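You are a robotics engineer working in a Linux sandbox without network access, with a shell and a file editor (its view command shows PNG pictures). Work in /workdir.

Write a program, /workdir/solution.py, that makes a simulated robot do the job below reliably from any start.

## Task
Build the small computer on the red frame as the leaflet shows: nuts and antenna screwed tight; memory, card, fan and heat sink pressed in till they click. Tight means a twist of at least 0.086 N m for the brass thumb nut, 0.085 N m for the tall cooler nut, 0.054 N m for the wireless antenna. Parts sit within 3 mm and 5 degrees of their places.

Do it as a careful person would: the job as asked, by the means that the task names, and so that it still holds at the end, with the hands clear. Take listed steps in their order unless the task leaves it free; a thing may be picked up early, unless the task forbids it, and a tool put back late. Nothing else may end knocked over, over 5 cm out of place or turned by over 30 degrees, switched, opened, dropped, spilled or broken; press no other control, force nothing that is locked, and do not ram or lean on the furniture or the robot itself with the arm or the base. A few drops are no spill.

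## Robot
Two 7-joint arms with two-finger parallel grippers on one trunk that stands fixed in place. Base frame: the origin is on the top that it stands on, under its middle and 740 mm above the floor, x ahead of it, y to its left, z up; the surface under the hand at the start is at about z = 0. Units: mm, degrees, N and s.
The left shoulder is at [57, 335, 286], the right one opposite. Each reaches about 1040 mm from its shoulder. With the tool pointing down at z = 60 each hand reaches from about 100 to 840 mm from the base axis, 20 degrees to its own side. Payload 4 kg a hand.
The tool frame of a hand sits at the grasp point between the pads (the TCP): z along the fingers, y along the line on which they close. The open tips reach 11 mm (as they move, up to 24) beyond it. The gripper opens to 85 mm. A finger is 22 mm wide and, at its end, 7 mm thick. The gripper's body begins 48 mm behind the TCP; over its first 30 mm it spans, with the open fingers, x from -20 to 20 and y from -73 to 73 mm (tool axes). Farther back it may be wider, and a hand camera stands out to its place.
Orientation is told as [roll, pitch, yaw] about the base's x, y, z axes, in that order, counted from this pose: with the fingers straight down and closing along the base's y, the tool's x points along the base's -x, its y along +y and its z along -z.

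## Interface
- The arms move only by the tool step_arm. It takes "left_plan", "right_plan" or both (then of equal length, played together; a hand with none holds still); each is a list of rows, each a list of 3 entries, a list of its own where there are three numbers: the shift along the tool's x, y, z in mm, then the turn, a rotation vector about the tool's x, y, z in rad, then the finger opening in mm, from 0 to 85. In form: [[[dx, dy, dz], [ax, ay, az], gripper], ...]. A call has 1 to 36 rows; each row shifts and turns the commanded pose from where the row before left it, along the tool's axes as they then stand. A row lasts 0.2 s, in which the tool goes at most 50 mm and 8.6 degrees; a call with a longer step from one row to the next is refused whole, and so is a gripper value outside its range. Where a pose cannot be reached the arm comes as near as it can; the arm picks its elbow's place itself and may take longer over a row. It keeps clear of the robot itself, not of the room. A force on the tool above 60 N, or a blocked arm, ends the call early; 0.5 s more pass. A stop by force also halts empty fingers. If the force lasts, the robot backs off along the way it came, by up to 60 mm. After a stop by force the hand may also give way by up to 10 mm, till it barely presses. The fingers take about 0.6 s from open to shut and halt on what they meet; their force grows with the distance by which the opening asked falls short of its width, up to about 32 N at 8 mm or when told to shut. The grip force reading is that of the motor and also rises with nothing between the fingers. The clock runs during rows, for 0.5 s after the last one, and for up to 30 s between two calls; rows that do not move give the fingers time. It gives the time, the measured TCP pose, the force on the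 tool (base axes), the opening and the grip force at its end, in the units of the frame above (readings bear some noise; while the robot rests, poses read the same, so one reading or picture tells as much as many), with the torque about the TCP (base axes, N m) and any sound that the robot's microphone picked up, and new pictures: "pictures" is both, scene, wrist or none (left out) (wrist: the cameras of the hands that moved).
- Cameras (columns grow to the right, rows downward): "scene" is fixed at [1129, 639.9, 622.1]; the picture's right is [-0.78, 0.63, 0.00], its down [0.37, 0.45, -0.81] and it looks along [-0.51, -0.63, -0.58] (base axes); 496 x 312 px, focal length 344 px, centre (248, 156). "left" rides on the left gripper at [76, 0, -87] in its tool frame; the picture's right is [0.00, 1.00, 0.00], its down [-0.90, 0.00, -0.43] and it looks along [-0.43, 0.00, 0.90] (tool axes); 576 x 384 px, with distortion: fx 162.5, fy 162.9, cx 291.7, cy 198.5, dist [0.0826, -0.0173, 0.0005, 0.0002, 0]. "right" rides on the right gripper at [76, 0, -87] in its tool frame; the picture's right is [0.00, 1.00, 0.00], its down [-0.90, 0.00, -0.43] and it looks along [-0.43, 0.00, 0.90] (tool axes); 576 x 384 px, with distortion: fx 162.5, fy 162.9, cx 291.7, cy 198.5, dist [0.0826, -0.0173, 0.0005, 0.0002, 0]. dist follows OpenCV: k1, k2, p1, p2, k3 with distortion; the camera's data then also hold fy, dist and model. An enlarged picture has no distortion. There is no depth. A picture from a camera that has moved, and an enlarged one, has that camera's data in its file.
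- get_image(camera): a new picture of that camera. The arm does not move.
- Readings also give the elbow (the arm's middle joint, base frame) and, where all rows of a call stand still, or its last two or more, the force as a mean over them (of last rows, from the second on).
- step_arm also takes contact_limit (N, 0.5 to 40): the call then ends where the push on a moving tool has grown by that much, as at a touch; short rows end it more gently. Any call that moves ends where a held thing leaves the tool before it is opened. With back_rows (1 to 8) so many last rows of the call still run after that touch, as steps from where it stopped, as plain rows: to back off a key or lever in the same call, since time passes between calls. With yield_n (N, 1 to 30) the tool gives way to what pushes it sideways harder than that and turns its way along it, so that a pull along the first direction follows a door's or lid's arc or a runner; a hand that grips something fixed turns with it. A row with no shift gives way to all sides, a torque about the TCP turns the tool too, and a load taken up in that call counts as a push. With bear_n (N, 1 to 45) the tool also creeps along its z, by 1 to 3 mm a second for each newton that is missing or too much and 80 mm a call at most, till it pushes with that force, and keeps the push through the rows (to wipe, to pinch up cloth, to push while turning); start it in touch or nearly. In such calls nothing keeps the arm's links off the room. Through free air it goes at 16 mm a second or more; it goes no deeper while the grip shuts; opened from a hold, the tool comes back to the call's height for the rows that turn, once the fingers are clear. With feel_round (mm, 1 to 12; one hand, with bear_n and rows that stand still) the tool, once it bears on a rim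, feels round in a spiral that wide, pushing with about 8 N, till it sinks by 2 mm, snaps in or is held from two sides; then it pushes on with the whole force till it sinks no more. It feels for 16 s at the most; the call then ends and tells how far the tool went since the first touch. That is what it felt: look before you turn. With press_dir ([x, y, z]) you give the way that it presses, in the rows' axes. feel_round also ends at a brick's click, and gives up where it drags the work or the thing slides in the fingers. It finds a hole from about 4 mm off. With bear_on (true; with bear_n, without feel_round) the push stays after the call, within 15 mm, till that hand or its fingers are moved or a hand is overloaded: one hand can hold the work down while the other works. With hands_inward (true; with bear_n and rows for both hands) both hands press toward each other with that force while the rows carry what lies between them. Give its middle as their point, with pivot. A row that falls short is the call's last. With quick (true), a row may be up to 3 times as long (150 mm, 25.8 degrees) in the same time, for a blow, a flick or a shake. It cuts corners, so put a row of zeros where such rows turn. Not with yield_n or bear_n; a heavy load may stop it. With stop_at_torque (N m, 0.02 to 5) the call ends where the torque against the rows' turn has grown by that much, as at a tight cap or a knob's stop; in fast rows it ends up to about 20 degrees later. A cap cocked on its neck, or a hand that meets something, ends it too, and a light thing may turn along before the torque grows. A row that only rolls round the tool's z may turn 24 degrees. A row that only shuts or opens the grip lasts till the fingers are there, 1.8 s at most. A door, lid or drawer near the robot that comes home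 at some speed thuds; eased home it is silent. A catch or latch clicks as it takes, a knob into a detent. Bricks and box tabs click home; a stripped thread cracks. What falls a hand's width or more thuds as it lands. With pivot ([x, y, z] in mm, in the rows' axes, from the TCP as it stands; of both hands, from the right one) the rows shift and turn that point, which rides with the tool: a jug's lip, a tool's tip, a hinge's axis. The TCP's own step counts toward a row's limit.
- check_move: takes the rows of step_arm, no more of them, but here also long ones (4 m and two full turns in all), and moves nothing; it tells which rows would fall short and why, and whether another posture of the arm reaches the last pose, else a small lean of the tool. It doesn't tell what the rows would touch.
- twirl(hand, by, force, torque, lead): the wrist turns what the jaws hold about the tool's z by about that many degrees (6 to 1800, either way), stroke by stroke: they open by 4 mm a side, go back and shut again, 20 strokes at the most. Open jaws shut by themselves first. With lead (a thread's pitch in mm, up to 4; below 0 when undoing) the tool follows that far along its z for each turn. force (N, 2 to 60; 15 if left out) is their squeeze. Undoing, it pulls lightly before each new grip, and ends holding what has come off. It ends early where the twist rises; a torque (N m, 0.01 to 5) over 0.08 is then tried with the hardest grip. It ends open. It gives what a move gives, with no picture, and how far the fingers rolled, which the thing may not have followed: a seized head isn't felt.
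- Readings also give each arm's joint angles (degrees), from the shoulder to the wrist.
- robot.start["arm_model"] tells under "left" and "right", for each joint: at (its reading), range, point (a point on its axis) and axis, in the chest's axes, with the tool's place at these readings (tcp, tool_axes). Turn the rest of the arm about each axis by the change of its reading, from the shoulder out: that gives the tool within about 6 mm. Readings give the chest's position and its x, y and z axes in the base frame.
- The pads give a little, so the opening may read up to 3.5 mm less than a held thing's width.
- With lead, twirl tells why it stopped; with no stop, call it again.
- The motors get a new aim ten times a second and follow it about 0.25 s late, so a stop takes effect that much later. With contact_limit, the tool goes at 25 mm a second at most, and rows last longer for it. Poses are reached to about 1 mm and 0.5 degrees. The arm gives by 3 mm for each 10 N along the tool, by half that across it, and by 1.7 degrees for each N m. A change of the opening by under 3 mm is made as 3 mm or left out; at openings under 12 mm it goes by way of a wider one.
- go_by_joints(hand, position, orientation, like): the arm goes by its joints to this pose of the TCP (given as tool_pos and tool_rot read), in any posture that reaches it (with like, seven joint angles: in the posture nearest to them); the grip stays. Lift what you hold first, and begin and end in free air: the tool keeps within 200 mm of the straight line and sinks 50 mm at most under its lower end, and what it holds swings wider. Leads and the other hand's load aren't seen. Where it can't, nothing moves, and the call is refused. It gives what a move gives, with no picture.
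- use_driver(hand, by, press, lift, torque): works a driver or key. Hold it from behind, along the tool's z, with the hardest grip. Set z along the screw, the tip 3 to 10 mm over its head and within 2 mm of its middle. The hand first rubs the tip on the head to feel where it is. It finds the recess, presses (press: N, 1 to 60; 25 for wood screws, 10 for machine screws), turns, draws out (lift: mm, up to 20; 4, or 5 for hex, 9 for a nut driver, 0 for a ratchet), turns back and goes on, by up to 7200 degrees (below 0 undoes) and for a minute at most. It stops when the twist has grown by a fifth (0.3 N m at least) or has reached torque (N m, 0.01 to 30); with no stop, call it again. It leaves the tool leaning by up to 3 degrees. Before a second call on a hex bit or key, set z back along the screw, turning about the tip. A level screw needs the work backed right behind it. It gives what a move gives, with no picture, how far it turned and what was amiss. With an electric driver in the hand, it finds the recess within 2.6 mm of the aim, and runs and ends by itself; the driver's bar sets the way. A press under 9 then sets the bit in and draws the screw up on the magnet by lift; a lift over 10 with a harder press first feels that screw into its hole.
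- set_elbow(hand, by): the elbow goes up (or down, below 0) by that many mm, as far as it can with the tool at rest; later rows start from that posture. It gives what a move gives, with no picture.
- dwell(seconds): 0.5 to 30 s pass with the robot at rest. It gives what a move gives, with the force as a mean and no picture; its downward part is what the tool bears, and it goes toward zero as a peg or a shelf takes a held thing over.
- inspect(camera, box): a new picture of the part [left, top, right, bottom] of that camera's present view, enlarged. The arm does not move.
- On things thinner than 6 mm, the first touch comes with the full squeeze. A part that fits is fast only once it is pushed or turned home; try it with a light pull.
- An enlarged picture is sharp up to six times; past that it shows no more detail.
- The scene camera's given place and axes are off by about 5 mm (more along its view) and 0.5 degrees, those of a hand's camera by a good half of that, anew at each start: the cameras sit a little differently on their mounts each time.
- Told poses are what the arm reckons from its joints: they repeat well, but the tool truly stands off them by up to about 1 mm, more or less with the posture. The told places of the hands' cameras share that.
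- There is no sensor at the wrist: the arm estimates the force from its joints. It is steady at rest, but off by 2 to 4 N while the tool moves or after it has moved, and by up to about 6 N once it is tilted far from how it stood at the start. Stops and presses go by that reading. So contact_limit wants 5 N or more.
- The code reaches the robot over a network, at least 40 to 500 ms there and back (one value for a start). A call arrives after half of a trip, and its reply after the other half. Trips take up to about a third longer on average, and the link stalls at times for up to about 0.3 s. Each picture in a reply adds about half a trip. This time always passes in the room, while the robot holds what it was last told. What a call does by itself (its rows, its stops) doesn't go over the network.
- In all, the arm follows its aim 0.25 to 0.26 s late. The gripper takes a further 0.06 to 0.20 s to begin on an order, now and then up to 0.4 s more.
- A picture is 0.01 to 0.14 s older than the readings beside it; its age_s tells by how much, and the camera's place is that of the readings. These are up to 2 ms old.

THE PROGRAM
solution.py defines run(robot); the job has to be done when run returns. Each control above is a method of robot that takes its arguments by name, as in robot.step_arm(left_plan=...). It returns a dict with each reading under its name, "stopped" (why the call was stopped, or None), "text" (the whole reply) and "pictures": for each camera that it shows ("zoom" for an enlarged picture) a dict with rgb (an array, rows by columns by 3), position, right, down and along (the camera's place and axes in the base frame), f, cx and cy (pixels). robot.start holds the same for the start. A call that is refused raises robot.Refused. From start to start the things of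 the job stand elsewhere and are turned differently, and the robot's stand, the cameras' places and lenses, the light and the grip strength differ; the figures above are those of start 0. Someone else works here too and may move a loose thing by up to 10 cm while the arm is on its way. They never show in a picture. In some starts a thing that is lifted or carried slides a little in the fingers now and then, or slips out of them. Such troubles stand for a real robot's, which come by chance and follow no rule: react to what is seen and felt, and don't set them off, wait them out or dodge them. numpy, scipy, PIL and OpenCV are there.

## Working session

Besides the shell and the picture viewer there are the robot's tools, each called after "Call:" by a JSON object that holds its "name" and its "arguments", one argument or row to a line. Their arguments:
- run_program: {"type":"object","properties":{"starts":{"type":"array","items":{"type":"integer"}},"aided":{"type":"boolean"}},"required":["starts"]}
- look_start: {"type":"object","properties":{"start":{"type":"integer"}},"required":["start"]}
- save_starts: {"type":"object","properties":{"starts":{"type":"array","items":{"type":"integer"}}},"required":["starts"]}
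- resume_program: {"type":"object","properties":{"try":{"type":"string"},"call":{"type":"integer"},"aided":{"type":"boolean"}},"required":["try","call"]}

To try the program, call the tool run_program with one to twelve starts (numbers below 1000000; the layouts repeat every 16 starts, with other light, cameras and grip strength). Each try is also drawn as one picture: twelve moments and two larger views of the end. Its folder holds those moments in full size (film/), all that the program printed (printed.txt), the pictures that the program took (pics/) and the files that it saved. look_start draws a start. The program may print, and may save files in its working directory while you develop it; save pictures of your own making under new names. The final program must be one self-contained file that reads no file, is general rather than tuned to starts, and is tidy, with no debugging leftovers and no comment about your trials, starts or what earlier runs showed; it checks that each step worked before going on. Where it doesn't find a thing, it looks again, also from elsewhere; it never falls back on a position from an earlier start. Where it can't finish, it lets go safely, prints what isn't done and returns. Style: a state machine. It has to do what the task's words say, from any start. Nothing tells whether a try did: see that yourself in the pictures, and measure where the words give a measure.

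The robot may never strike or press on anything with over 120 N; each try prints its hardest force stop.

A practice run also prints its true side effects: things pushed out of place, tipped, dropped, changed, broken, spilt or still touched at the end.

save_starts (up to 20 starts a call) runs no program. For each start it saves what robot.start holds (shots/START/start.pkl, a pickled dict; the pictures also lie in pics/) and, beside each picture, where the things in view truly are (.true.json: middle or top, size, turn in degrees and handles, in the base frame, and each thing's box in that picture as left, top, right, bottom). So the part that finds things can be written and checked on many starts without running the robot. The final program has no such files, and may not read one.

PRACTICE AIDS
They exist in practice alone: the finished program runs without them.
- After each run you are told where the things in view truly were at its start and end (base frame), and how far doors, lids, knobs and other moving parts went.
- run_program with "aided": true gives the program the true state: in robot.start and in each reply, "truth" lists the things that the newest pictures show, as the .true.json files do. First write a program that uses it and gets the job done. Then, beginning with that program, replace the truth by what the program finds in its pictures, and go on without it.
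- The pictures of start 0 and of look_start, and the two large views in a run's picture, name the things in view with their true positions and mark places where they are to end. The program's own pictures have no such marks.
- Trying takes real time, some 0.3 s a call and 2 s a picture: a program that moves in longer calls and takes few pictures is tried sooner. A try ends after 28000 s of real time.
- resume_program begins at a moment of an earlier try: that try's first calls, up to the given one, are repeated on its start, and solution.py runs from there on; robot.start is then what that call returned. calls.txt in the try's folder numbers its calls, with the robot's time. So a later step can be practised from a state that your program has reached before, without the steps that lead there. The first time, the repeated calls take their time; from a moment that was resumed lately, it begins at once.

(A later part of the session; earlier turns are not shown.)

```bash
cd /workdir && cat src/j_build.py
```

```text
# --------------------------------------------------------------------------
# The state machine.
# --------------------------------------------------------------------------

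class Builder:
    """Each state is a method that does one thing, checks it and returns the next state; a setback leads to recover()."""

    MOST_STATES = 600
    MOST_SETBACKS = 10      # in one step

    def __init__(self, robot):
        self.robot, self.bench = robot, Bench()
        self.crew = Crew(robot, self.bench)
        self.scout = Scout(robot, self.crew, self.bench)
        self.steps, self.arm = list(STEPS), self.crew.arms[0]
        self.part = self.leg = self.failed = None
        self.setbacks = self.turned = 0

    def run(self):
        state = self.prepare
        for _ in range(self.MOST_STATES):
            try:
                state = state()
            except (Trouble, self.robot.Refused) as trouble:
                state = self.set_back(state, trouble)
            if state is None:
                break
        self.finish()

    @property
    def step(self):
        return self.steps[0]

    def planner(self):
        return Planner(self.bench, self.crew, self.part, self.step)

    # -- finding the next part

    def prepare(self):
        for arm in self.crew.arms:
            arm.unwind()
        self.scout.find_frame()
        return self.survey

    def survey(self):
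        self.scout.survey()
        return self.choose

    def choose(self):
        if not self.steps:
            return None
        parts = [thing for thing in self.bench.loose if thing.kind is self.step.kind]
        if not parts:
            self.part = None
            raise Trouble('it is nowhere to be seen')
        seat = self.bench.seat(self.step)[:3, 3]
        self.part, self.turned = min(parts, key=lambda part: np.linalg.norm(part.middle - seat)), 0
        return self.locate

    def locate(self):
        if not self.scout.locate(self.part):
            self.bench.loose.remove(self.part)
            self.part = None
            raise Trouble('it is gone from where it was')
        if self.seated:
            return self.fasten
        self.scout.check_neighbours(self.part)
        return self.pick

    # -- picking it up and taking it along

    def pick(self):
        part = self.part
        arm, part.pose, grip, opening = self.planner().pick()
        self.arm = arm
        self.crew.travel(arm, arm.off(part.pose @ grip.poses[0], part), opening)
        if not self.scout.confirm(part, arm.look_at(part.corners, 15)):
            raise Trouble('it is not where it was')
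        goal = arm.within_reach(part.pose @ grip.poses[0], arm.REACH + 2)
        if part.kind.low:
            self.feel_for(arm, goal, opening)
        elif not arm.creep(arm.off(goal, part), goal):
            raise Trouble('the fingers met something')
        self.take(arm, grip)
        lifted = arm.within_reach(raised(arm.aim, 18), arm.REACH + 2)
        if arm.move(lifted, step=5, contact_limit=22) or lifted[2, 3] - arm.pose[2, 3] > 3.5:
            arm.creep(goal)
            self.let_go(arm)
            raise Trouble('it does not come up')
        return self.carry

    def feel_for(self, arm, goal, opening):
        """Touches a low part's top with the shut fingers, and brings them round it at the height that this tells."""
        top = self.part.middle[2] + np.ptp(self.part.shape.bounds[:, 2]) / 2
        depth = top - carry(goal, tip_reach(0) * Z)[2]
        arm.grip(0)
        arm.go(raised(goal, depth + 5), step=8)
        arm.creep(raised(goal, depth - 8), step=3)
        height = arm.pose[2, 3] - depth
        arm.go(raised(goal, depth + 8), step=8)
        arm.grip(opening)
        if not -4.3 < height - goal[2, 3] < 1.7:
            raise Trouble('its top is not where it seems to be')
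        if not arm.creep(at_height(goal, height + 1.5)):
            raise Trouble('the fingers met something')
        arm.sink_to(height)

    def take(self, arm, grip):
        arm.grip(0)
        if not (-1.6 if self.part.kind.low else -4.5) < arm.opening - grip.widths[0] < 1.8:
            arm.grip(slack(max(grip.widths[0], arm.opening)))
            raise Trouble('the fingers did not shut on it')
        # The fingers centre and square the part across their faces; along them it stays where it was.
        miss = nudged(np.eye(4), gap(np.eye(4), inverse(arm.pose) @ self.part.pose @ grip.poses[0]) * (1, 0, 1, 0, 1, 0))
        arm.load = Load(self.part, grip, miss @ inverse(grip.poses[0]), arm.opening)
        self.check_load(arm, arm.look_at(self.part.corners, 15))

    def check_load(self, arm, view):
        """Tells whether the part is still held as it was meant to be; if not, the grip is taken as it now is."""
        load = arm.load
        if arm.twisted:
            raise Trouble('it has twisted in the fingers')
        self.scout.follow(load, view)
        distance, angle = apart(inverse(load.pose), load.grip.poses[0])
        if distance < (4.5 if load.part.kind.low else 3) and angle < 4:
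            return True
        load.grip = replace(load.grip, poses=inverse(load.pose)[None])
        return False

    def carry(self):
        load = self.arm.load
        self.leg = self.planner().next_leg(self.arm, load.grip, 40 * (load.misses >= 2))
        return {'seat': self.line_up, 'rest': self.put_down, 'pass': self.pass_on}[self.leg.end]

    def put_down(self):
        arm, pose = self.arm, self.leg.pose
        self.crew.travel(arm, raised(pose, 14) @ inverse(arm.load.pose))
        if not self.check_load(arm, arm.look_at(self.part.corners, 15)):
            return self.carry
        arm.creep(raised(pose, -4) @ inverse(arm.load.pose))
        if self.part.pose[2, 3] > pose[2, 3] + 4:
            raise Trouble('something is in the way')
        self.let_go(arm)
        return self.locate

    def pass_on(self):
        giver, taker, part, grip = self.arm, self.crew.other(self.arm), self.part, self.leg.grip
        self.crew.travel(giver, self.leg.pose @ inverse(giver.load.pose))
        if not self.check_load(giver, giver.look_at(part.corners, 15)):
            return self.carry
        try:
            self.crew.cross(taker, part.pose @ grip.poses[0] @ shift(0, 0, -90), slack(grip.widths[0], 12))
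            taker.go(part.pose @ grip.poses[0] @ shift(0, 0, -40), step=20, rest=1)
            if not self.scout.confirm(part, taker.look_at(part.corners, 15), (1, 0.15, 1, 0.02, 1, 0.02), 20, giver.pose):
                raise Trouble('the other hand does not see it')
            goal = part.pose @ grip.poses[0]
            if not taker.creep(goal @ shift(0, 0, -35), goal):
                raise Trouble('the fingers met something')
            self.take(taker, grip)
        except Trouble:
            taker.load = None
            taker.grip(slack(grip.widths[0], 12))
            taker.move(taker.aim @ shift(0, 0, -90), step=20)
            raise
        opening, giver.load, self.arm = giver.load.grip.openings[0], None, taker
        giver.grip(opening)
        giver.go(giver.aim @ shift(0, 0, -70), step=20)
        self.crew.park(giver)
        self.check_load(taker, taker.look_at(part.corners, 15))
        return self.carry

    def let_go(self, arm):
        opening, arm.load = arm.load.grip.openings[0], None
        arm.grip(opening)
        arm.go(arm.off(arm.aim, self.part), step=12)

    # -- putting it in

    def holding(self, pose):
        """The tool's pose that puts the held part at this pose over its seat."""
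        seat = self.bench.seat(self.step)
        twin = at_height(inverse(seat) @ self.leg.pose, 0)
        return self.arm.within_reach(seat @ pose @ twin @ inverse(self.arm.load.pose), Arm.REACH + 3)

    def height(self):
        """How far the part is over its seat."""
        return self.part.pose[2, 3] - self.bench.seat(self.step)[2, 3]

    def line_up(self):
        arm, step, part = self.arm, self.step, self.part
        self.crew.travel(arm, self.holding(shift((step.mouth + 30) * Z)))
        for lower in (True, False):
            view = arm.look_at(np.vstack([part.corners, part.corners - self.height() * Z]), 40)
            if not self.check_load(arm, view):
                return self.carry
            if not self.scout.align([view], self.bench.seat(step)[:3, 3], self.bench.host(step)):
                raise Trouble('the frame is not where it was')
            if lower:
                arm.go(self.holding(shift((step.mouth + 5) * Z)), step=12, rest=2)
        return self.seat

    def seat(self):
        arm, step = self.arm, self.step
        arm.heard.clear()
        arm.load.misses += 1
        if step.snug:
            self.ease_in()
        else:
            arm.go(self.holding(shift((step.mouth + 2.5) * Z)), rest=1)
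        # Finger tips that stand out below the part touch down before it does.
        grip = arm.load.grip
        rest = max(step.rest, -carry(grip.poses[0], tip_reach(grip.widths[0]) * Z)[2])
        arm.creep(self.holding(shift((rest - 3.5) * Z)), step=1.6)
        lead_in = step.mouth - rest
        if self.height() > rest + min(0.5 * lead_in, 2.2):
            felt = arm.feel_round()
            if self.height() > rest + (min(0.85 * lead_in, 4) if felt else min(0.65 * lead_in, 3)):
                raise Trouble('it does not go in')
        if step.thread and self.height() < step.rest - 2.8:
            raise Trouble('it went down beside its thread')
        for force in (20, 25) if step.press_at else ():
            if not self.clicked:
                arm.push(force)
        self.let_go(arm)
        return self.mount if step.press_at and self.clicked else self.verify

    def ease_in(self):
        arm, relief = self.arm, self.bench.relief(self.part)
        ways = np.array([[self.holding(pose) for pose in self.step.easing(way)] for way in (1, -1)])
        deepest = ways[:, 20]
        way = ways[np.argmin(np.minimum(arm.effort(deepest), 20) + relief.cramp(deepest, arm.load.grip[[0, 0]]))]
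        arm.go(raised(way[0], 2), step=8, rest=1)
        if arm.move(*way, contact_limit=16):
            raise Trouble('it catches on the rim')

    @property
    def clicked(self):
        return any(re.search('snap|click', sound) for sound in self.arm.heard)

    def verify(self):
        part, step = self.part, self.step
        views = self.scout.examine(part)
        if not self.scout.align(views, part.middle, self.bench.host(step)):
            raise Trouble('the frame is not where it was')
        if not self.scout.match(part, views):
            raise Trouble('it is not to be seen in its place')
        if not self.seated:
            raise Trouble('it sits {:.1f} mm aside, {:.1f} mm high and {:.0f} degrees off'.format(*self.misfit()))
        return self.fasten

    def misfit(self):
        return self.part.kind.offset(self.part.pose, self.bench.seat(self.step))

    @property
    def seated(self):
        aside, over, angle = self.misfit()
        return aside < 2.2 and -3 < over < self.step.rest + 2.2 and angle < self.step.lean

    def fasten(self):
        return self.screw if self.step.thread else self.press if self.step.press_at and not self.clicked else self.mount

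    def press(self):
        """Presses a part home from above with the shut fingers."""
        arm, part = self.arm, self.part
        poses = np.array([arm.aimed(carry(part.pose, self.step.press_at), tip_reach(0), roll) for roll in range(-120, 121, 30)])
        pose = poses[np.argmax(np.minimum(self.bench.relief(part).headroom(poses, hand_skin(0.0, 0.0), 3), 6) - arm.effort(poses))]
        self.crew.travel(arm, arm.within_reach(raised(pose, 14), arm.REACH + 2), 0)
        arm.creep(raised(pose, -6))
        for force in (24, 32, 42):
            if not self.clicked:
                arm.push(force)
        arm.go(raised(pose, 14))
        if not self.clicked:
            raise Trouble('it does not click')
        return self.mount

    def screw(self):
        """Runs a nut most of the way down in long strokes, and tightens it by feel."""
        step, thread, part = self.step, self.step.thread, self.part
        middle = (thread.tips + thread.top) / 2

        def grasp(arm, roll):
            return arm.aimed(carry(self.bench.seat(step), middle * Z), tip_reach(thread.width) - middle + thread.tips, roll)

        def awkwardness(arm):
            return angle_between(grasp(arm, 0)[:3, 2], -Z) + 2 * min(arm.effort(grasp(arm, 0)), 20) + 0.3 * (arm is not self.arm)

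        arm = self.arm = min(self.crew.arms, key=awkwardness)
        self.crew.travel(arm, arm.off(grasp(arm, -100), part), slack(thread.width))
        if not self.scout.align([arm.look_at(part.corners, 45)], part.middle):
            raise Trouble('the frame is not where it was')
        if not arm.creep(arm.off(grasp(arm, -100), part), grasp(arm, -100)):
            raise Trouble('the fingers met something')
        free_run = 360 * step.rest / thread.pitch - 350
        for _ in range(12):
            degrees = min(160 - arm.roll, free_run - self.turned)
            if degrees > 20:
                self.turned += degrees
                arm.stroke(degrees, arm.roll + degrees + (160 if free_run - self.turned > 20 else 60), thread.width, thread.pitch)
        stops = 0
        for _ in range(6):
            arm.go(grasp(arm, arm.posture(arm.aim)[3]), step=5)
            self.turned += 1
            stops = (stops + 1) * arm.twirl(by=720, force=15, torque=thread.torque, lead=thread.pitch)
            if stops == 2:
                arm.go(arm.off(arm.aim, part), step=12)
                return self.mount
        raise Trouble('it does not get tight')

    def mount(self):
        part, step = self.part, self.steps.pop(0)
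        seat = self.bench.seat(step)
        part.pose = seat if step.thread or step.press_at else at_height(part.shape.levelled(part.pose), seat[2, 3])
        self.bench.loose.remove(part)
        self.bench.mounted.append(part)
        self.part, self.setbacks = None, 0
        for arm in self.crew.arms:
            arm.heard.clear()
        return self.choose

    # -- when something goes wrong

    def set_back(self, state, trouble):
        self.setbacks += 1
        print(f'{self.step.kind.name}, {state.__name__}: {trouble}')
        if state != self.recover:
            self.failed = state
        if isinstance(trouble, Dropped):
            self.arm.load = None
            floor = self.bench.relief(self.part).heights(self.part.middle)
            self.part.pose = self.part.shape.rested(self.part.pose, float(floor))
        return self.recover if self.setbacks <= self.MOST_SETBACKS else None

    def recover(self):
        arm, failed = self.arm, self.failed
        if not arm.load and not arm.asked:
            arm.grip(slack(arm.opening))
        if failed in (self.line_up, self.seat, self.verify, self.press, self.screw):
            self.scout.check_frame(arm)
        if arm.load and (arm.twisted or failed == self.carry or arm.load.misses >= 4):
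            self.unload()
        if arm.load:
            return self.carry
        if failed == self.prepare:
            return self.prepare
        if self.part is None:
            return self.survey
        return self.screw if self.turned else self.locate

    def finish(self):
        """Puts down what is still held, takes the hands away and tells what isn't done."""
        for action in (self.unload, *(partial(self.crew.park, arm) for arm in (self.arm, self.crew.other(self.arm)))):
            try:
                action()
            except (Trouble, self.robot.Refused) as trouble:
                print(f'while finishing: {trouble}')
        left = [step.kind.name for step in self.steps]
        print('Not done: ' + ', '.join(left) + '.' if left else 'The computer is built.')

    def unload(self):
        arm, part = self.arm, self.part
        if arm.load:
            points, room = self.bench.clearings
            free = self.bench.relief(part).heights(points, part.shape.radius) <= MAT_TOP
            spot = points[np.argmax(np.minimum(room, part.shape.radius + 30) * free - np.linalg.norm(points - part.middle, axis=1) / 50)]
            pose = part.shape.rested(shift(spot - part.middle) @ part.pose, spot[2])
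            self.crew.travel(arm, arm.within_reach(raised(pose, 30) @ inverse(arm.load.pose)))
            arm.creep(raised(arm.aim, -45))
            self.let_go(arm)


def run(robot):
    Builder(robot).run()
```

```bash
cd /workdir && cat src/e_arm.py
```

```text
# --------------------------------------------------------------------------
# The arms.
# --------------------------------------------------------------------------

class Trouble(Exception):
    """A step didn't work out."""


class Dropped(Trouble):
    """The held thing is no longer between the fingers."""


@dataclass
class Load:
    """A part in a hand: the grip that was meant, its pose in the tool's frame, the fingers' opening and the marks that
    it showed when it was taken, and how often it has missed its seat since."""
    part: object
    grip: object
    pose: np.ndarray
    opening: float
    marks: np.ndarray = None
    misses: int = 0


class Arm:
    """One arm with its gripper and its camera."""

    UPPER, FORE, WRIST = 420.8, 314.4, 309.5    # shoulder to elbow, elbow to wrist, wrist to TCP
    REACH = 728.0                               # shoulder to wrist, with the elbow still a little bent
    GIVE = np.array([0.15, 0.15, 0.3])          # mm for each newton, along the tool's axes
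    MOUNT = shift(76.35, 0, -87.25) @ turn(Y, -25.5) @ turn(Z, 90)      # the camera, as told, in the tool's frame

    def __init__(self, robot, name):
        self.robot, self.name = robot, name
        self.side = 1 if name == 'left' else -1
        start = robot.start
        self.shoulder = np.add(start['chest position'], start['arm_model'][name]['point'][1])
        self.heard, self.load, self.asked = [], None, 85.0
        self.lens, self.mount_error, self.tones = View(start['pictures'][name]), np.eye(4), None
        self.anchor, self.bias = np.zeros((2, 3))       # added to the places told of the camera and of the tool
        self.note(start)
        self.resync()
        self.rest_pose = self.posed((400, 500 * self.side, 330), -Z, 0)

    # -- readings

    def note(self, reply):
        position, angles = reply[self.name + '_tool_pos'], reply[self.name + '_tool_rot']
        self.pose = shift(position + self.bias)
        self.pose[:3, :3] = Rotation.from_euler('xyz', angles, degrees=True).as_matrix() @ DOWNWARD[:3, :3]
        self.opening = reply[self.name + '_grip_width']
        self.force = np.array(reply[self.name + '_force'])
        self.roll = self.side * reply[self.name + '_joint angles'][6]
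        self.time, self.said = reply['time'], reply['text']
        self.heard += re.findall(r'heard: (.*)', self.said)
        if self.load:
            self.load.part.pose = self.pose @ self.load.pose

    def resync(self):
        self.aim, self.samples = self.pose, 1

    @property
    def twisted(self):
        """Whether the fingers' opening tells that the load no longer lies between them as it did."""
        return abs(self.opening - self.load.opening) > 2.5

    # -- reach

    def limbs(self, poses):
        """Where the elbow, held up, and the wrist are."""
        wrist = poses[..., :3, 3] - self.WRIST * poses[..., :3, 2]
        stretch = np.linalg.norm(wrist - self.shoulder, axis=-1, keepdims=True)
        way = (wrist - self.shoulder) / stretch
        along = np.minimum((stretch ** 2 + self.FORE ** 2 - self.UPPER ** 2) / (2 * stretch), self.FORE)
        return wrist - along * way + np.sqrt(np.maximum(self.FORE ** 2 - along ** 2, 0)) * unit(Z - way[..., 2:] * way), wrist

    def posture(self, poses):
        """The wrist's distance from the shoulder and the angles of its three joints; at a roll of 0 the camera is outermost."""
        elbow, wrist = self.limbs(poses)
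        forearm, axis = unit(wrist - elbow), poses[..., :3, 2]
        hinge = unit(np.cross(forearm, axis))
        return (np.linalg.norm(wrist - self.shoulder, axis=-1), angle_about(forearm, unit(np.cross(Z, wrist - self.shoulder)), hinge),
                angle_between(forearm, axis), angle_about(axis, hinge, -poses[..., :3, 1]))

    def effort(self, poses, lift=0.0, beyond=0.0):
        """How awkward these poses are; infinite where the arm can't take them or rise from them by the lift. They may be
        so far beyond its reach, where a slight lean does no harm."""
        stretch, twist, bend, roll = self.posture(raised(poses, lift))
        elbow, wrist = self.limbs(poses)
        able = ((stretch > 265) & (stretch <= self.REACH + beyond) & (np.abs(twist) < 110) & (bend > 12) & (bend < 110) & (np.abs(roll) < 150)
                & (self.side * wrist[..., 1] > -290) & (self.side * poses[..., 1, 3] > -300))
        excess = [(stretch - 700) / 40, (np.abs(roll) - 100) / 50, (40 - bend) / 25, (np.abs(twist) - 70) / 40]
        return np.where(able, (np.maximum(excess, 0) ** 2).sum(0), np.inf)

    def posed(self, position, axis, roll):
        pose = axes_pose(position, np.cross(axis, np.subtract(position, self.shoulder)), axis)
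        return pose @ turn(Z, roll - self.posture(pose)[3])

    def within_reach(self, pose, limit=REACH - 2):
        """The pose, leaning outward about the TCP as far as is needed to reach it."""
        leans = np.arange(0, 50, 0.5)[:, None] * unit(np.cross(pose[:3, 3] - self.shoulder, Z))
        wrists = pose[:3, 3] - self.WRIST * Rotation.from_rotvec(leans, degrees=True).apply(pose[:3, 2].copy())
        return nudged(pose, np.r_[0, 0, 0, leans[np.maximum(np.linalg.norm(wrists - self.shoulder, axis=1), limit).argmin()]])

    def aimed(self, point, back, roll):
        """The tool pointing at a point from so far back, as upright as the arm can hold it."""
        axis = self.within_reach(self.posed(point + back * Z, -Z, roll))[:3, 2]
        return self.posed(point - back * axis, axis, roll)

    def off(self, pose, part, spare=8.0):
        """The tool's pose, drawn up along its fingers' faces till their tips are over the part."""
        way = unit(Z - pose[2, 1] * pose[:3, 1])
        lowest = carry(pose, box_corners(((-11, -20, 0), (11, 20, 25.5))))[:, 2].min()
        return self.within_reach(shift(way / way[2] * max(part.corners[:, 2].max() + spare - lowest, spare)) @ pose, self.REACH + 2)

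    def sweep(self, start, end):
        """Poses from start to end, along which the hand rolls the way that its last joint allows."""
        first, last = self.posture(start)[3], self.posture(end)[3]
        first -= 360 * round((first - self.roll) / 360)
        count = 1 + int(max(abs(last - first) / 16, apart(start, end)[0] / 45, angle_between(start[:3, 2], end[:3, 2]) / 12))
        poses = []
        for share in np.arange(1, count) / count:
            between = start + share * (end - start)
            poses.append(self.within_reach(self.posed(between[:3, 3], unit(between[:3, 2]), first + share * (last - first))))
        return poses + [end]

    # -- moves

    def rows(self, poses, step):
        """Rows through the poses; a number among them is the fingers' opening from there on."""
        rows, here = [], self.aim
        for goal in poses:
            if np.ndim(goal) == 0:
                self.asked = float(goal)
                continue
            distance, angle = apart(here, goal)
            count = int(np.ceil(max(distance / step, angle / 8.4) - 1e-4))
            stride = gap(here, goal) / max(count, 1)
            for _ in range(count):
                axes = here[:3, :3].T
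                rows.append([(axes @ stride[:3]).tolist(), np.radians(axes @ stride[3:]).tolist(), self.asked])
                here = nudged(here, stride)
        return rows

    def rest_rows(self, count):
        return [[[0, 0, 0], [0, 0, 0], self.asked]] * count

    def roll_rows(self, degrees, advance=0.0):
        count = max(1, int(np.ceil(abs(degrees) / 23.5)))
        return [[[0, 0, advance / count], [0, 0, np.radians(degrees / count)], self.asked]] * count

    def play(self, rows, **options):
        """Runs rows; returns why they were cut short, or None."""
        for first in range(0, len(rows), 36):
            reply = self.robot.step_arm(**{self.name + '_plan': rows[first:first + 36]}, **options)
            self.note(reply)
            if reply['stopped']:
                self.resync()
            if self.load and ('left the tool' in self.said or self.opening < self.load.grip.widths[0] - 5):
                raise Dropped('it slipped out of the fingers')
            if reply['stopped']:
                return reply['stopped']
        return None

    def move(self, *poses, step=46.0, rest=0, **options):
        """Goes through the poses in straight lines; returns why it was cut short, or None."""
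        stopped = self.play(self.rows(poses, step) + self.rest_rows(rest), **options)
        distance, angle = apart(self.pose, poses[-1])
        if stopped or distance > 3 or angle > 2:
            self.resync()
        else:
            # The rows count from the commanded pose, which the readings show only to within the joints' play.
            self.samples = min(self.samples + 1, 3)
            self.aim = nudged(poses[-1], gap(poses[-1], self.pose) / self.samples)
        return stopped

    def go(self, *poses, **options):
        """A move through free air, which has to arrive."""
        stopped = self.move(*poses, **options)
        if not stopped and 3 < apart(self.pose, poses[-1])[0] < 30:
            stopped = self.move(poses[-1], step=15, rest=2)
        distance, angle = apart(self.pose, poses[-1])
        if stopped or distance > 6 or angle > 4:
            raise Trouble(f'the {self.name} arm did not arrive ({stopped or "out of reach"})')

    def creep(self, *poses, step=4.5):
        """Goes slowly till it arrives or touches something; tells whether it arrived."""
        stopped = self.move(*poses, step=step, contact_limit=7)
        if apart(self.pose, poses[-1])[0] > 1.5:
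            self.resync()
            stopped = self.move(poses[-1], step=min(step, 3), contact_limit=9)
        return apart(self.pose, poses[-1])[0] < (2.5 if stopped else 4.5)

    def sink_to(self, height):
        """Comes straight down to a height, as exactly as the joints' friction allows."""
        for _ in range(7):
            over = self.pose[2, 3] - height
            if -0.6 < over < 0.45:
                break
            aim = raised(self.aim, -over + (2.5 if over < 0 else 0.5 if over > 1.5 else 0))
            if not self.play(self.rows([aim], 3) + self.rest_rows(1)):
                self.aim = aim

    def push(self, force, **options):
        """Pushes straight down with this force, from a touch, and lets up again; returns what the robot said of it."""
        stopped = self.play(self.rest_rows(10), bear_n=force, press_dir=(-self.pose[2, :3]).tolist(), **options)
        said = self.said
        self.resync()
        if not stopped:
            self.aim = self.pose @ shift(-force * self.GIVE * self.pose[2, :3])
            self.move(self.pose, step=3)
        return said

    def feel_round(self):
        """Lets what is held sink into an opening that it has just missed; tells whether it was felt to be in."""
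        return 'held from two sides' in self.push(8, feel_round=3)

    def grip(self, opening):
        self.asked = float(np.clip(opening, 0, 85))
        self.play(self.rest_rows(3))

    def stroke(self, degrees, back, width, pitch):
        """Turns what is between the fingers, following its thread, lets go of it and rolls back."""
        advance, self.asked = pitch * degrees / 360, width - 2
        rows = self.rest_rows(2) + self.roll_rows(degrees, advance) + self.rest_rows(2)
        self.asked = slack(width)
        stopped = self.play(rows + self.rest_rows(2) + self.roll_rows(-back, -advance) + self.rest_rows(1))
        self.resync()
        if stopped:
            raise Trouble(f'the turning was stopped ({stopped})')

    def twirl(self, **options):
        """Tells whether the twist rose to the torque that was asked for."""
        self.note(self.robot.twirl(hand=self.name, **options))
        self.resync()
        self.asked = min(self.opening, 85.0)
        return 'rose to the torque' in self.said

    def unwind(self):
        """Goes by the joints to a plain posture, elbow up, at the arm's own side."""
        goal = self.rest_pose
        angles = Rotation.from_matrix(goal[:3, :3] @ DOWNWARD[:3, :3]).as_euler('xyz', degrees=True)
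        like = [-self.side * heading(goal[:3, 3] - self.shoulder), 10, 0, 90, 0, 80, 0]
        try:
            self.note(self.robot.go_by_joints(hand=self.name, position=goal[:3, 3].tolist(), orientation=angles.tolist(), like=like))
            self.resync()
        except self.robot.Refused:
            self.go(*self.sweep(self.aim, goal))

    # -- pictures

    def look(self, box):
        picture = self.robot.inspect(camera=self.name, box=[round(v) for v in box])['pictures']['zoom']
        view = View({**picture, 'position': picture['position'] + self.anchor}, self.mount_error, self.tones, opening=self.opening)
        view.tool = view.told @ inverse(self.MOUNT)
        # The tool's readings stand a little off its camera's; they are brought into line with the pictures.
        miss = gap(self.pose, view.tool)[:3]
        self.bias, self.pose = self.bias + miss / 2, view.tool
        self.aim = shift(miss / 2) @ self.aim
        return view

    def look_at(self, points, margin=10.0):
        """An enlarged picture that takes in these points."""
        camera = self.pose @ self.MOUNT @ self.mount_error
        pixels = self.lens.project(np.atleast_2d(points), camera)
        size = np.array([self.lens.width, self.lens.height])
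        spare = margin * self.lens.focal[0] / np.linalg.norm(np.mean(np.atleast_2d(points), 0) - camera[:3, 3])
        low, high = np.clip(pixels.min(0) - spare, 0, size), np.clip(pixels.max(0) + spare, 0, size)
        half = size * np.clip(((high - low) / size).max(), 1 / 6, 0.8) / 2
        middle = np.clip((low + high) / 2, half, size - half)
        return self.look([*(middle - half), *(middle + half)])
```

```bash
cd /workdir && cat src/d_trace.py; cat t68.py; cat bn.py
```

```text
# --------------------------------------------------------------------------
# Telling from close by exactly how a shape lies.
# --------------------------------------------------------------------------

BEARINGS = 12


def edge_fields(view, scale):
    """For each of a few bearings of an edge's normal, and each pixel: how far the nearest such edge is along that normal
    and altogether, and how much that speaks for an edge at the pixel, which is little where such edges are everywhere."""
    clear, doubled = cv2.cartToPolar(*np.float32(np.moveaxis(view.edges, 2, 0)))
    rows, columns = np.indices(clear.shape, np.float32)
    fields = np.zeros((BEARINGS, *clear.shape, 3), np.int8)
    for bearing, fields_here in zip(np.arange(BEARINGS) * np.pi / BEARINGS, fields):
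        edges = (clear > 250) & (np.cos(doubled - np.float32(2 * bearing)) > 0.9)
        edges[0, 0] = True
        distance, labels = cv2.distanceTransformWithLabels(np.uint8(~edges), cv2.DIST_L2, 3, labelType=cv2.DIST_LABEL_PIXEL)
        along = columns * np.float32(np.cos(bearing)) + rows * np.float32(np.sin(bearing))
        near = np.exp(-0.5 * (distance / np.float32(max(0.4 * scale, 1.2))) ** 2)
        chance = cv2.blur(near, (int(9 * scale),) * 2) + 0.04
        for k, values in enumerate((along[edges][labels - 1] - along, distance, 30 * np.log(0.35 + 0.65 * near / chance))):
            fields_here[..., k] = np.clip(values, -127, 127).round()
    return fields


@lru_cache(3000)
def wires(shape, sight):
    """Evenly spread points on the edges that show along a line of sight, their directions, and the length that each stands for."""
    eye = shape.middle + (120 + shape.radius / 2) * unit(sight)
    points, tangents = shape.edges(eye)
    lengths = np.linalg.norm(np.cross(tangents, unit(points - eye)), axis=1) * shape.spacing
    shown = ~piercing(np.eye(4), shape.solids, points, eye)
    chosen = spread(shown, lengths + 1e-3, 144)
    return np.float32([points[chosen], tangents[chosen]]), lengths[shown].sum() / len(chosen)


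class Tracer(Likeness):
    """Draws many poses of a shape at once onto the edges in enlarged pictures, and tells how much speaks for each."""

    def __init__(self, shape, views, near, *others, **options):
        super().__init__(shape, views, *others, **options)
        self.fields = [edge_fields(view, view.scale(near)) for view in views]

    def wires(self, poses, view):
        sights = np.einsum('nji,nj->ni', poses[:, :3, :3], view.eye - carry(poses, self.shape.middle))
        sights, rows = np.unique((9 * unit(sights)).round(), axis=0, return_inverse=True)
        return [np.array(column)[rows.ravel()] for column in zip(*(wires(self.shape, tuple(sight)) for sight in sights))]

    def traced(self, poses, number, wired):
        """For each edge point: its place from the thing's middle, the way in which a shift moves it across its edge, how far
        it has to go that way, how far its nearest edge is, how much that speaks for it, and whether it can be seen."""
        view, seen_as = self.views[number], np.float32(inverse(self.views[number].pose) @ poses)
        points, tangents = np.moveaxis(wired @ seen_as[:, None, :3, :3].swapaxes(-1, -2), 1, 0)
        x, y, z = np.moveaxis(points + seen_as[:, None, :3, 3], -1, 0)
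        x, y, pitch = x / z, y / z, z / np.float32(view.focal[0])
        bearing = np.arctan2(tangents[..., 0] - x * tangents[..., 2], y * tangents[..., 2] - tangents[..., 1])
        sector = (bearing * (BEARINGS / np.pi)).round().astype(int)
        pixels = np.stack([x, y], -1) * np.float32(view.focal) + np.float32(view.centre)
        column, row = np.moveaxis(pixels.round().clip(0, (view.width - 1, view.height - 1)).astype(int), -1, 0)
        across, distance, merit = np.moveaxis(self.fields[number][sector % BEARINGS, row, column], -1, 0)
        cos, sin = np.cos(bearing), np.sin(bearing)
        across = np.where(sector // BEARINGS % 2, -across, across) + (column - pixels[..., 0]) * cos + (row - pixels[..., 1]) * sin
        middles = carry(seen_as, self.shape.middle)
        shown = view.holds(pixels) & (self.depths[number][row, column] > np.linalg.norm(middles, axis=1)[:, None] + self.behind)
        back = np.float32(view.pose[:3, :3].T)
        levers = (points + np.float32(seen_as[:, :3, 3] - middles)[:, None]) @ back
        return levers, np.stack([cos, sin, -cos * x - sin * y], -1) @ back, across * pitch, distance * pitch, merit / 30, shown

    def pulled(self, poses, sigma, reaches, axes=np.eye(4)):
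        """The poses, each drawn onto the edges within these reaches, in steps of about sigma along the axes."""
        turned = np.kron(np.eye(2), axes[:3, :3])
        stiffness = turned @ np.diag(np.maximum(sigma, 1e-3) ** -2.0) @ turned.T
        for round_, reach in enumerate(reaches):
            if round_ % 3 == 0:
                wired = [self.wires(poses, view)[0] for view in self.views]
            normal, pull = np.tile(stiffness, (len(poses), 1, 1)), 0
            for number in range(len(self.views)):
                levers, ways, misses, distances, _, shown = self.traced(poses, number, wired[number])
                slopes = np.concatenate([ways, np.radians(np.cross(levers, ways))], -1)
                trusted = (slopes * np.float32(shown / (1 + (distances / reach) ** 2) ** 2 / reach)[..., None]).swapaxes(1, 2)
                normal, pull = normal + trusted @ slopes, pull + trusted @ np.float32(misses[..., None])
            poses = jolted(poses, np.linalg.solve(normal, pull)[..., 0], self.shape.middle)
        return poses

    def evidence(self, poses):
        """For each pose, how much its edges speak for it, for each millimetre of the thing's size and each view."""
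        total = 0
        for number, view in enumerate(self.views):
            wired, length = self.wires(poses, view)
            *_, merits, shown = self.traced(poses, number, wired)
            total = total + (merits * shown).sum(1) * length
        return total / (10 * self.shape.radius * len(self.views))

    def worth(self, poses):
        """What the edges and the colours together say for each pose."""
        return self.evidence(poses) + 0.6 * np.log(self(poses, 1.0, stride=2) / 0.6)


def round_about(shape, poses, count, size):
    """So many poses, strewn round these by about that much or less."""
    chance = np.random.default_rng(count + len(poses))
    steps = chance.normal(size=(count, 6)) * size * chance.uniform(0.1, 1, (count, 1)) * (chance.random((count, 6)) < 0.7)
    return jolted(poses[np.arange(count) % len(poses)], steps, shape.middle)


def settle(tracer, pose, ways, starts, upright):
    """The pose that the pictures bear out best, and its worth: near this one, turned in one of these ways, or near the other starts.

    A pose on its side has to be worth so much more than an upright one.
    """
    shape, ways = tracer.shape, shift(tracer.shape.middle) @ ways @ shift(-tracer.shape.middle)

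    def likely(poses, count):
        trials = round_about(shape, np.array(poses), 25 * count, (8, 8, 4, 25, 25, 8))
        return list(trials[np.argsort(-tracer(trials, 2.5, stride=3))[:count]])

    trials, best = [*round_about(shape, pose[None], 60, 5 * shape.step), *likely([*(pose @ ways), *(shape.levelled(pose) @ ways)], 200)], []
    trials = np.array(trials + (likely(starts, 100) if starts else []))
    for rounds in range(1, 8):
        trials = np.array([*best, *tracer.pulled(trials, 2 * shape.step, (4, 2.8, 2, 1.4, 1, 0.6))])
        worths = tracer.worth(trials) - upright * np.minimum(1 - trials[:, 2, 2], 1)
        marks, free, best = carry(trials, shape.landmarks), worths.copy(), []
        while len(best) < 14 and np.isfinite(free).any():
            best.append(trials[free.argmax()])
            free[np.abs(marks - marks[free.argmax()]).max((1, 2)) < 2 + 0.3 * len(best)] = -np.inf
        if rounds >= 4 and worths.max() < worths[0] + 0.03:
            break
        trials = np.concatenate([round_about(shape, np.array(best[:1] * 3 + best[:3] + best), 180 + rounds, 6 * shape.step * (1, 1, 1, 1.5, 1.5, 1)),
                                 round_about(shape, best[0] @ ways, 50 + rounds, 4 * shape.step)])
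    return best[0], worths.max()


def marks_on(shape, pose, view):
    """The edges that a picture shows on a held thing, as points on it and directions: mainly those that lie across
    the way in which it may slide. None if there are too few."""
    clear, doubled = cv2.cartToPolar(*np.float32(np.moveaxis(view.edges, 2, 0)))
    rows, columns = np.nonzero(clear > 500)
    seen_as, bearings = inverse(pose) @ view.pose, doubled[rows, columns] / 2
    eye, rays = seen_as[:3, 3], np.c_[(np.c_[columns, rows] - view.centre) / view.focal, np.ones(len(rows))] @ seen_as[:3, :3].T
    depths = np.concatenate([entries(shape.solids, eye, eye + part, -0.7) for part in np.array_split(rays, 12)])
    on = np.isfinite(depths)
    points, bearings = eye + (depths[on, None] + 0.7) * rays[on], bearings[on]
    seen = view.sees(carry(pose, points))
    if seen.sum() < 40:
        return None
    tangents = np.c_[-np.sin(bearings), np.cos(bearings)] @ seen_as[:3, :2].T
    return np.float32([points, tangents])[:, spread(seen, np.sin(bearings) ** 4 + 0.03, 240)]


class Tracker(Tracer):
    """Traces a thing by the marks that an earlier picture showed on it."""

    def __init__(self, shape, view, near, marks):
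        super().__init__(shape, [view], near, behind=-1e3)
        self.marks = marks

    def wires(self, poses, view):
        return self.marks[None], 10 * self.shape.radius / self.marks.shape[1]
from t65 import *
for L in range(16):
    m,b,c,sc=bench_of(L); out=[]
    for s in STEPS[:4]:
        part=next(t for t in b.loose if t.kind is s.kind); b.loose.remove(part); part.pose=b.seat(s); b.mounted.append(part)
    step=STEPS[4]; part=next(t for t in b.loose if t.kind is step.kind); home=part.pose
    for d in (0,4,-4,12):
        part.pose=shift(d,0,0)@home; part.holder.pose=part.pose
        try: out.append(route(b,c,part,step))
        except Trouble as e: out.append(str(e))
    print(L,out)
from ds2 import *
BEN=pickle.load(open('/workdir/v/benches.pkl','rb')); BEN[7]=BEN[0],(-100,0); BEN[9]=BEN[0],(-50,-50)
def bench_of(L,m=None):
    d,T=BEN[L],np.eye(4)
    if isinstance(d,tuple): d,T=d[0],shift(*d[1],0)
    m=m or Mock(L); b=Bench(); c=Crew(m,b); sc=Scout(m,c,b)
    b.frame=Thing(FRAME,at_height(T@d['frame'],0)); b.mat=Thing(MAT,T@d['mat']); b.clearings=carry(T,d['clearings'][0]),d['clearings'][1]
    b.fixtures=[Thing(LEAFLET if l else CARD.holder,T@p) for l,p in d['fix']]
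    for n,p in d['loose']:
        k=next(k for k in KINDS if k.name==n); p=T@p; z=k.shape.heights(p)[0]
        if k is MEMORY or k is TALL_NUT or (k is HEAT_SINK and L!=3) or (k is THUMB_NUT and z>=0): p=k.shape.rested(k.shape.levelled(p) if k is not THUMB_NUT else shift(p[:3,3]),z)
        if k is THUMB_NUT and z<0:
            mid=carry(p,k.shape.middle); p=turn(Z,heading(p[:3,2]))@turn(Y,90); p=shift(mid-carry(p,k.shape.middle))@p
            p=k.shape.rested(p,6 if (abs(carry(inverse(b.mat.pose),mid))[:2]<(160,420)).all() else 0)
        sc.add(Thing(k.shape,p,k))
    return m,b,c,sc
```

```bash
cd /workdir && cat t65.py; cat y1.py; grep -n "def board_shape" -A48 src/b_shapes.py; grep -n "def processor_shape" -A16 src/b_shapes.py; grep -n "def hand_skin" -B40 -A16 src/b_shapes.py | head -120
```

```text
from bn import *
import collections
def route(b,c,part,step):
    txt=''
    for _ in range(5):
        P=Planner(b,c,part,step); arm,part.pose,g,_=P.pick(); lean=lambda p:angle_between((p@g.poses[0])[:3,2],-Z)
        txt+='%s%.0f/w%.0f'%(arm.name[0].upper(),lean(part.pose),g.widths[0]); leg=P.next_leg(arm,g)
        for _ in range(2):
            if leg.end=='pass': arm,g=c.other(arm),leg.grip; txt+='>pass'; leg=P.next_leg(arm,g)
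        txt+='>%s%.0f '%(leg.end[0],lean(leg.pose))
        if leg.end=='seat': return txt
        part.pose=leg.pose
    raise Trouble('loop '+txt)
def dropped(b,part,step,stance,rng):
    sh=part.shape; R=b.relief(part); start=part.middle; seat=b.seat(step)[:3,3]
    for _ in range(300):
        p=start+(seat-start)*(rng.uniform(0,.3) if rng.random()<.6 else rng.uniform(.3,1.05))+rng.normal(0,25,3)
        T=turn(Z,rng.uniform(0,360))@stance; T=sh.rested(shift(p-carry(T,sh.middle))@T,0)
        pts=carry(T,sh.points); h=R.heights(pts); lift=(h-pts[:,2]).max(); T=raised(T,lift); touch=pts[(pts[:,2]+lift-h)<1.0]
        if len(touch)>3 and lift<45 and np.linalg.norm(touch[:,:2].mean(0)-carry(T,sh.middle)[:2])<.35*sh.radius: return T
if __name__=='__main__':
  rng=np.random.default_rng(int(sys.argv[1])); tally=collections.defaultdict(list)
  for L in [int(a) for a in sys.argv[2:]]:
    m,b,c,sc=bench_of(L)
    for step in STEPS:
        part=next(t for t in b.loose if t.kind is step.kind); home=part.pose; k=step.kind
        for i,stance in enumerate(k.stances):
            if k is MOTHERBOARD and i>0: continue
            if k in (MEMORY,DRIVE,CARD,PROCESSOR) and np.ptp(carry(stance,box_corners(k.shape.bounds))[:,2])>20: continue
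            if k in (ANTENNA,) and i<2: continue
            part.pose=home; T=dropped(b,part,step,stance,rng)
            if T is None: continue
            part.pose=T; t0=time.process_time()
            try: route(b,c,part,step); ok=1
            except Trouble as e: ok=0; print(L,k.name,i,carry(T,k.shape.middle).round(),'foot %.0f'%k.shape.heights(T)[0],'moved'*(part.pose is not T),e,flush=True)
            tally[k.name,i].append((ok,time.process_time()-t0))
        b.loose.remove(part); part.pose=b.seat(step); b.mounted.append(part)
  print('; '.join(f'{n.split()[-1]}{i} {sum(o for o,_ in v)}/{len(v)} {max(t for _,t in v):.0f}s' for (n,i),v in tally.items()))

START=int(os.getcwd().split('start')[-1]) if 'start' in os.getcwd() else 0
SUBSETS=eval(open('/workdir/subsets.txt').read())
def run(robot):
    w=Watched(robot,1500,SUBSETS['minutes']); B=Builder(w); sc=B.scout; D=open('D.pkl','wb'); pics=[0]; t00=time.time()
    if START in SUBSETS: B.steps=[STEPS[k] for k in SUBSETS[START]]
    B.MOST_SETBACKS=SUBSETS.get('setbacks',7)
    look=Arm.look
    def numbered(a,box): v=look(a,box); v.n=pics[0]; pics[0]+=1; return v
    Arm.look=numbered
    def snap():
        b=B.bench; tag=lambda t:(t.kind.name if t.kind else 'leaflet' if t.shape is LEAFLET else 'holder '+next(k.name for k in KINDS if k.holder is t.shape),t.pose,b.fixtures.index(t.holder) if t.holder else None)
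        return dict(frame=b.frame.pose,mat=b.mat and b.mat.pose,fixtures=[tag(t) for t in b.fixtures],loose=[tag(t) for t in b.loose],mounted=[tag(t) for t in b.mounted])
    bare=lambda vs:[{k:x for k,x in frozen(v).items() if k!='rgb'} for v in vs]
    def record(**k): pickle.dump(dict(k,truth=w.truth,call=w.n),D); D.flush()
    def wrap(name,f): real=getattr(sc,name); setattr(sc,name,lambda *a,**k:f(real,*a,**k))
    def match(real,t,vs,**k):
        s0,p=snap(),t.pose; r=real(t,vs,**k); record(f='match',bench=s0,kind=t.kind.name,pose=p,views=bare(vs),out=t.pose,ok=r,k=k)
        w.say('  MATCH',t.kind.name,r,'pic',vs[0].n,'%.2f'%worth[0],t.middle,true_error(w,t)); return r
    def confirm(real,t,v,*a):
        s0,p=snap(),t.pose; r=real(t,v,*a); record(f='confirm',bench=s0,kind=t.kind.name,pose=p,views=bare([v]),out=t.pose,ok=r)
        w.say('  CONFIRM',r,'pic',v.n,'moved',gap(p,t.pose),true_error(w,t)); return r
    def follow(real,l,v):
        p,s=l.pose,l.marks; real(l,v); record(f='follow',kind=l.part.kind.name,pose=p,marks=s,width=l.grip.widths[0],views=bare([v]),out=l.pose)
        w.say('  FOLLOW pic',v.n,'first' if s is None else 'slid %.1f %.1f'%apart(inverse(p),inverse(l.pose)),'NO MARKS'*(l.marks is None),true_error(w,l.part))
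    def align(real,vs,pt,host=None):
        s0,p=snap(),B.bench.frame.pose; r=real(vs,pt,host); record(f='align',bench=s0,point=pt,views=bare(vs),out=B.bench.frame.pose,ok=r)
        w.say('  ALIGN',r,'pic',vs[0].n,'sup %.2f'%last[0],'by',carry(B.bench.frame.pose@inverse(p),pt)-pt,'frame',gap(np.eye(4),B.bench.frame.pose)[[0,1,2,5]],*[true_error(w,t) for t in B.bench.mounted[:1]]); return r
    def candidates(real,kind,*a,**k):
        r=real(kind,*a,**k); keep,w.truth=w.truth,list(w.seen.values()); w.say('  CAND',kind.name,[('%.2f'%c,carry(p,kind.shape.middle).round().tolist(),true_error(w,Thing(kind.shape,p,kind))[:18]) for p,c in r]); w.truth=keep; return r
    for n,f in dict(match=match,confirm=confirm,follow=follow,align=align,candidates=candidates).items(): wrap(n,f)
    last=[0]; adj=adjust
    def noted(*a): r=adj(*a); last[0]=r[1]; return r
    globals()['adjust']=noted
    worth=[0]; stl=settle
    def settled(*a): r=stl(*a); worth[0]=r[1]; return r
    globals()['settle']=settled
    def spy(name):
        real=getattr(Builder,name)
        def f(*a):
            w.say('==',name,B.steps and B.step.kind.name,'t%.0f real %.0f'%(w.t,time.time()-t00),*a[1:2]*(name=='set_back'))
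            if name=='let_go' and B.steps: w.say('  HEIGHT %.1f'%(B.part.pose[2,3]-B.bench.seat(B.step)[2,3]),'rest',B.step.rest,B.arm.heard)
            try: r=real(B,*a)
            except (Trouble,w.Refused): raise
            except Exception as e: w.say(traceback.format_exc()); print(traceback.format_exc()[-300:]); raise Trouble('BUG')
            if name=='set_back' and r is None and len(B.steps)>1 and B.step.kind not in(MOTHERBOARD,COOLER):
                print('SKIPPED',B.step.kind.name)
                try: B.unload()
                except Trouble as e: print('unload',e); return None
                B.steps.pop(0); B.setbacks=0; B.part=None; return B.choose
            return r
        f.__name__=name; setattr(B,name,f)
    for n in 'prepare survey choose locate pick fasten carry put_down pass_on line_up seat let_go verify press screw mount set_back recover'.split(): spy(n)
    try: B.run()
    except Watchdog: print('WATCHDOG at',B.steps and B.step.kind.name,len(B.steps),'left')
    except Exception: print(traceback.format_exc()[-400:])
    import resource; print('t %.0f real %.0f cpu %.0f rss %d pics %d'%(w.t,time.time()-t00,time.process_time(),resource.getrusage(0).ru_maxrss/1e3,pics[0]))
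31:def board_shape():
32-    shape, top = Shape(2.0), 1.6
33-    shape.solid((-85, 85), (-85, 85), (0, top))
34-    shape.square((-85.1, 85.1), (-85.1, 85.1), top)
35-    for xs, ys in (((-84, -52), (-60, 38)), ((2, 84), (-24, 38)), ((-70, 52), (52, 64)), ((52, 84), (-68, -56))):
36-        shape.paint('green', xs, ys, (top, top), 8)
37-    for y in (45.9, 69.9):
38-        shape.well(span(-12.9, 139.1), span(y, 9.0), (top, 8.3), span(-12.9, 130.5), span(y, 2.2), 'pale')
39-    shape.well(span(62, 9), span(-10, 93), (top, 9.0), span(62, 4.2), span(-10, 87.8), 'black')
40-    for side in (-1, 1):
41-        shape.solid(span(36.2 + 13 * side, 2.6), span(-40, 28.6), (top, 5.0))
42-        shape.solid(span(36.2, 28.6), span(-40 + 13 * side, 2.6), (top, 5.0))
43-    shape.square(span(36.2, 12.3), span(-40, 12.3), 2.6)
44-    shape.box(span(-2.5, 74), span(-74, 21.2), (top, 31.4))
45-    shape.solid(span(-25, 46.8), span(-5, 46.8), (top, 4.7))
46-    shape.square(span(-25, 46.8), span(-5, 46.8), top)
47-    shape.square(span(-25, 38.3), span(-5, 38.3), 4.8)
48-    for side in (-1, 1):
49-        shape.solid(span(-25, 46.8), span(-5 + 22 * side, 2.8), (top, 7.3))
50-        shape.line((-48.4, -5 + 23.4 * side, 7.3), (-1.6, -5 + 23.4 * side, 7.3))
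51-    shape.spacing = 1.2
52-    for x, y in POSTS:
53-        shape.ring(np.array([x, y, top]), 5.2)
54-        shape.ring(np.array([x, y, top]), 2.5)
55-    for x in (-65, 15):
56-        shape.rod(x, -5, (top, 9.2), 3.1, rims=(1,))
57-        shape.rod(x, -5, (9.2, 23.4), 2.0, rims=(1,))
58-        shape.solid(span(x, 2), span(-5, 2), (23, 26))
59-    for index in range(7):
60-        shape.rod(-55.7 + 9.93 * index, -50, (top, 8.7), 2.45, rims=(1,))
61-    shape.rod(-30.3, -74.6, (31.4, 36.5), 2.95)
62-    return shape
63-
64-
65-def thumb_nut_shape():
66-    shape = Shape(1.0)
67-    shape.rod(0, 0, (0, 4), 4.5, rims=(0,))
68-    shape.rod(0, 0, (4, 16), 7.4, 'olive')
69-    for z, radius in ((0, 3.4), (16, 4.0), (16, 6.0)):
70-        shape.dab('brass', circle(radius, z, 8))
71-    for z in (0, 16):
72-        shape.ring(z * Z, 2.25)
73-        shape.dab('black', circle(0.7, z, 4))
74-    shape.dab('olive', circle(4.5, 2, 9))
75-    return shape
76-
77-
78-def tall_nut_shape():
79-    shape = Shape(1.0)
99:def processor_shape():
100-    shape = Shape(1.2)
101-    for half, cut, low, high, edges in ((20.05, 6.3, 0, 1.4, (0.7,)), (17.6, 5.6, 1.4, 6, (6,))):
102-        shape.solid((-half, half), (cut - half, half), (low, high))
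103-        shape.solid((-half, half - cut), (-half, half), (low, high))
104-        for z in edges:
105-            reach = half + 0.01
106-            shape.outline([(-reach, -reach, z), (reach - cut, -reach, z), (reach, cut - reach, z), (reach, reach, z), (-reach, reach, z)])
107-    shape.paint('steel', (-16, 16), (-4, 16), (6, 6), 7)
108-    shape.paint('steel', (-16, 2), (-16, -4), (6, 6), 7)
109-    shape.dab('brass', [(12.3 + along + inward, -12.3 + along - inward, 6) for along in (-2, -1, 0, 1, 2) for inward in (0, -0.8)])
110-    for along in (-12, -6, 0, 6, 12):
111-        shape.dab('green', [(along, 19, 1.4), (along, -19, 1.4), (19, along, 1.4), (-19, along, 1.4)])
112-    return shape
113-
114-
115-def heat_sink_shape():
245-    shape, tip = Shape(1.0), tip_reach(opening)
246-    for side in (-1, 1):
247-        inner, grey, outer = (side * (opening / 2 + depth) for depth in (0.2, 1.7, 6.8))
248-        shape.line((11, grey, tip - 36), (11, grey, tip - 7))
249-        shape.line((11, outer, tip - 36), (11, outer, tip - 7))
250-        shape.line((11, grey, tip - 37.5), (11, outer, tip - 37.5))
251-        shape.line((9.7, grey, tip - 1.65), (9.7, outer, tip - 1.65))
252-        shape.line((6, inner, tip), (-6, inner, tip))
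253-        shape.line((-11, inner, tip - 7), (-11, inner, tip - 26))
254-    return shape
255-
256-
257-def tip_reach(opening):
258-    """How far the finger tips stand beyond the TCP."""
259-    return np.sqrt(57.15 ** 2 - (opening / 2 - 4.9) ** 2) - 31.6
260-
261-
262-def finger_solids(opening, squeezed=None):
263-    """Boxes round the fingers and round their links, in the tool's frame, over the way from opening to squeezed."""
264-    squeezed = opening if squeezed is None else squeezed
265-    tip, inner, half = tip_reach(squeezed), squeezed / 2, opening / 2
266-    fingers = (((-11, 11), (inner, half + 7), (tip - 38, tip)),
267-               ((-8, 8), (half + 6, half + 11), (tip - 14, tip - 5)),
268-               ((-8, 8), (half + 6, half + 14), (tip - 38, tip - 14)))
269-    links = (((-14, 14), (half + 3, half + 24), (tip - 55, tip - 33)),
270-             ((-20, 20), (max(half - 20, 3), max(half + 28, 55)), (-70, tip - 48)))
271-    return [np.array([[(xs[0], low, zs[0]), (xs[1], high, zs[1])] for xs, ys, zs in group for low, high in (ys, (-ys[1], -ys[0]))])
272-            for group in (fingers, links)]
273-
274-
275-PALM = np.array([[(-21, -58, -100), (21, 58, -48)], [(-33, -26, -100), (33, 26, -62)],
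276-                 [(-57, -16, -116), (-33, 16, -86)], [(60, -13, -120), (100, 13, -82)]], float)
277-CUFF = np.array([[(-43, -25, -350), (43, 25, -84)], [(-25, -43, -350), (25, 43, -84)], [(38, -47, -168), (80, 47, -118)]], float)
278-
279-
280-def hand_solids(opening):
281-    return np.vstack([*finger_solids(opening), PALM, CUFF])
282-
283-
284-@lru_cache(None)
285:def hand_skin(opening, squeezed):
286-    """Points on the hand, in groups, each with how far a thing between its points may be from the nearest."""
287-    fingers, links = finger_solids(opening, squeezed)
288-    return (skin(fingers, 4.5), 1.2), (skin(np.vstack([links, PALM]), 13), 6.0), (skin(CUFF, 32), 14.0)
289-
290-
291-FRAME, BOARD, MAT = frame_shape(), board_shape(), mat_shape()
292-LEAFLET_MARGIN, LEAFLET = leaflet_shapes()
```

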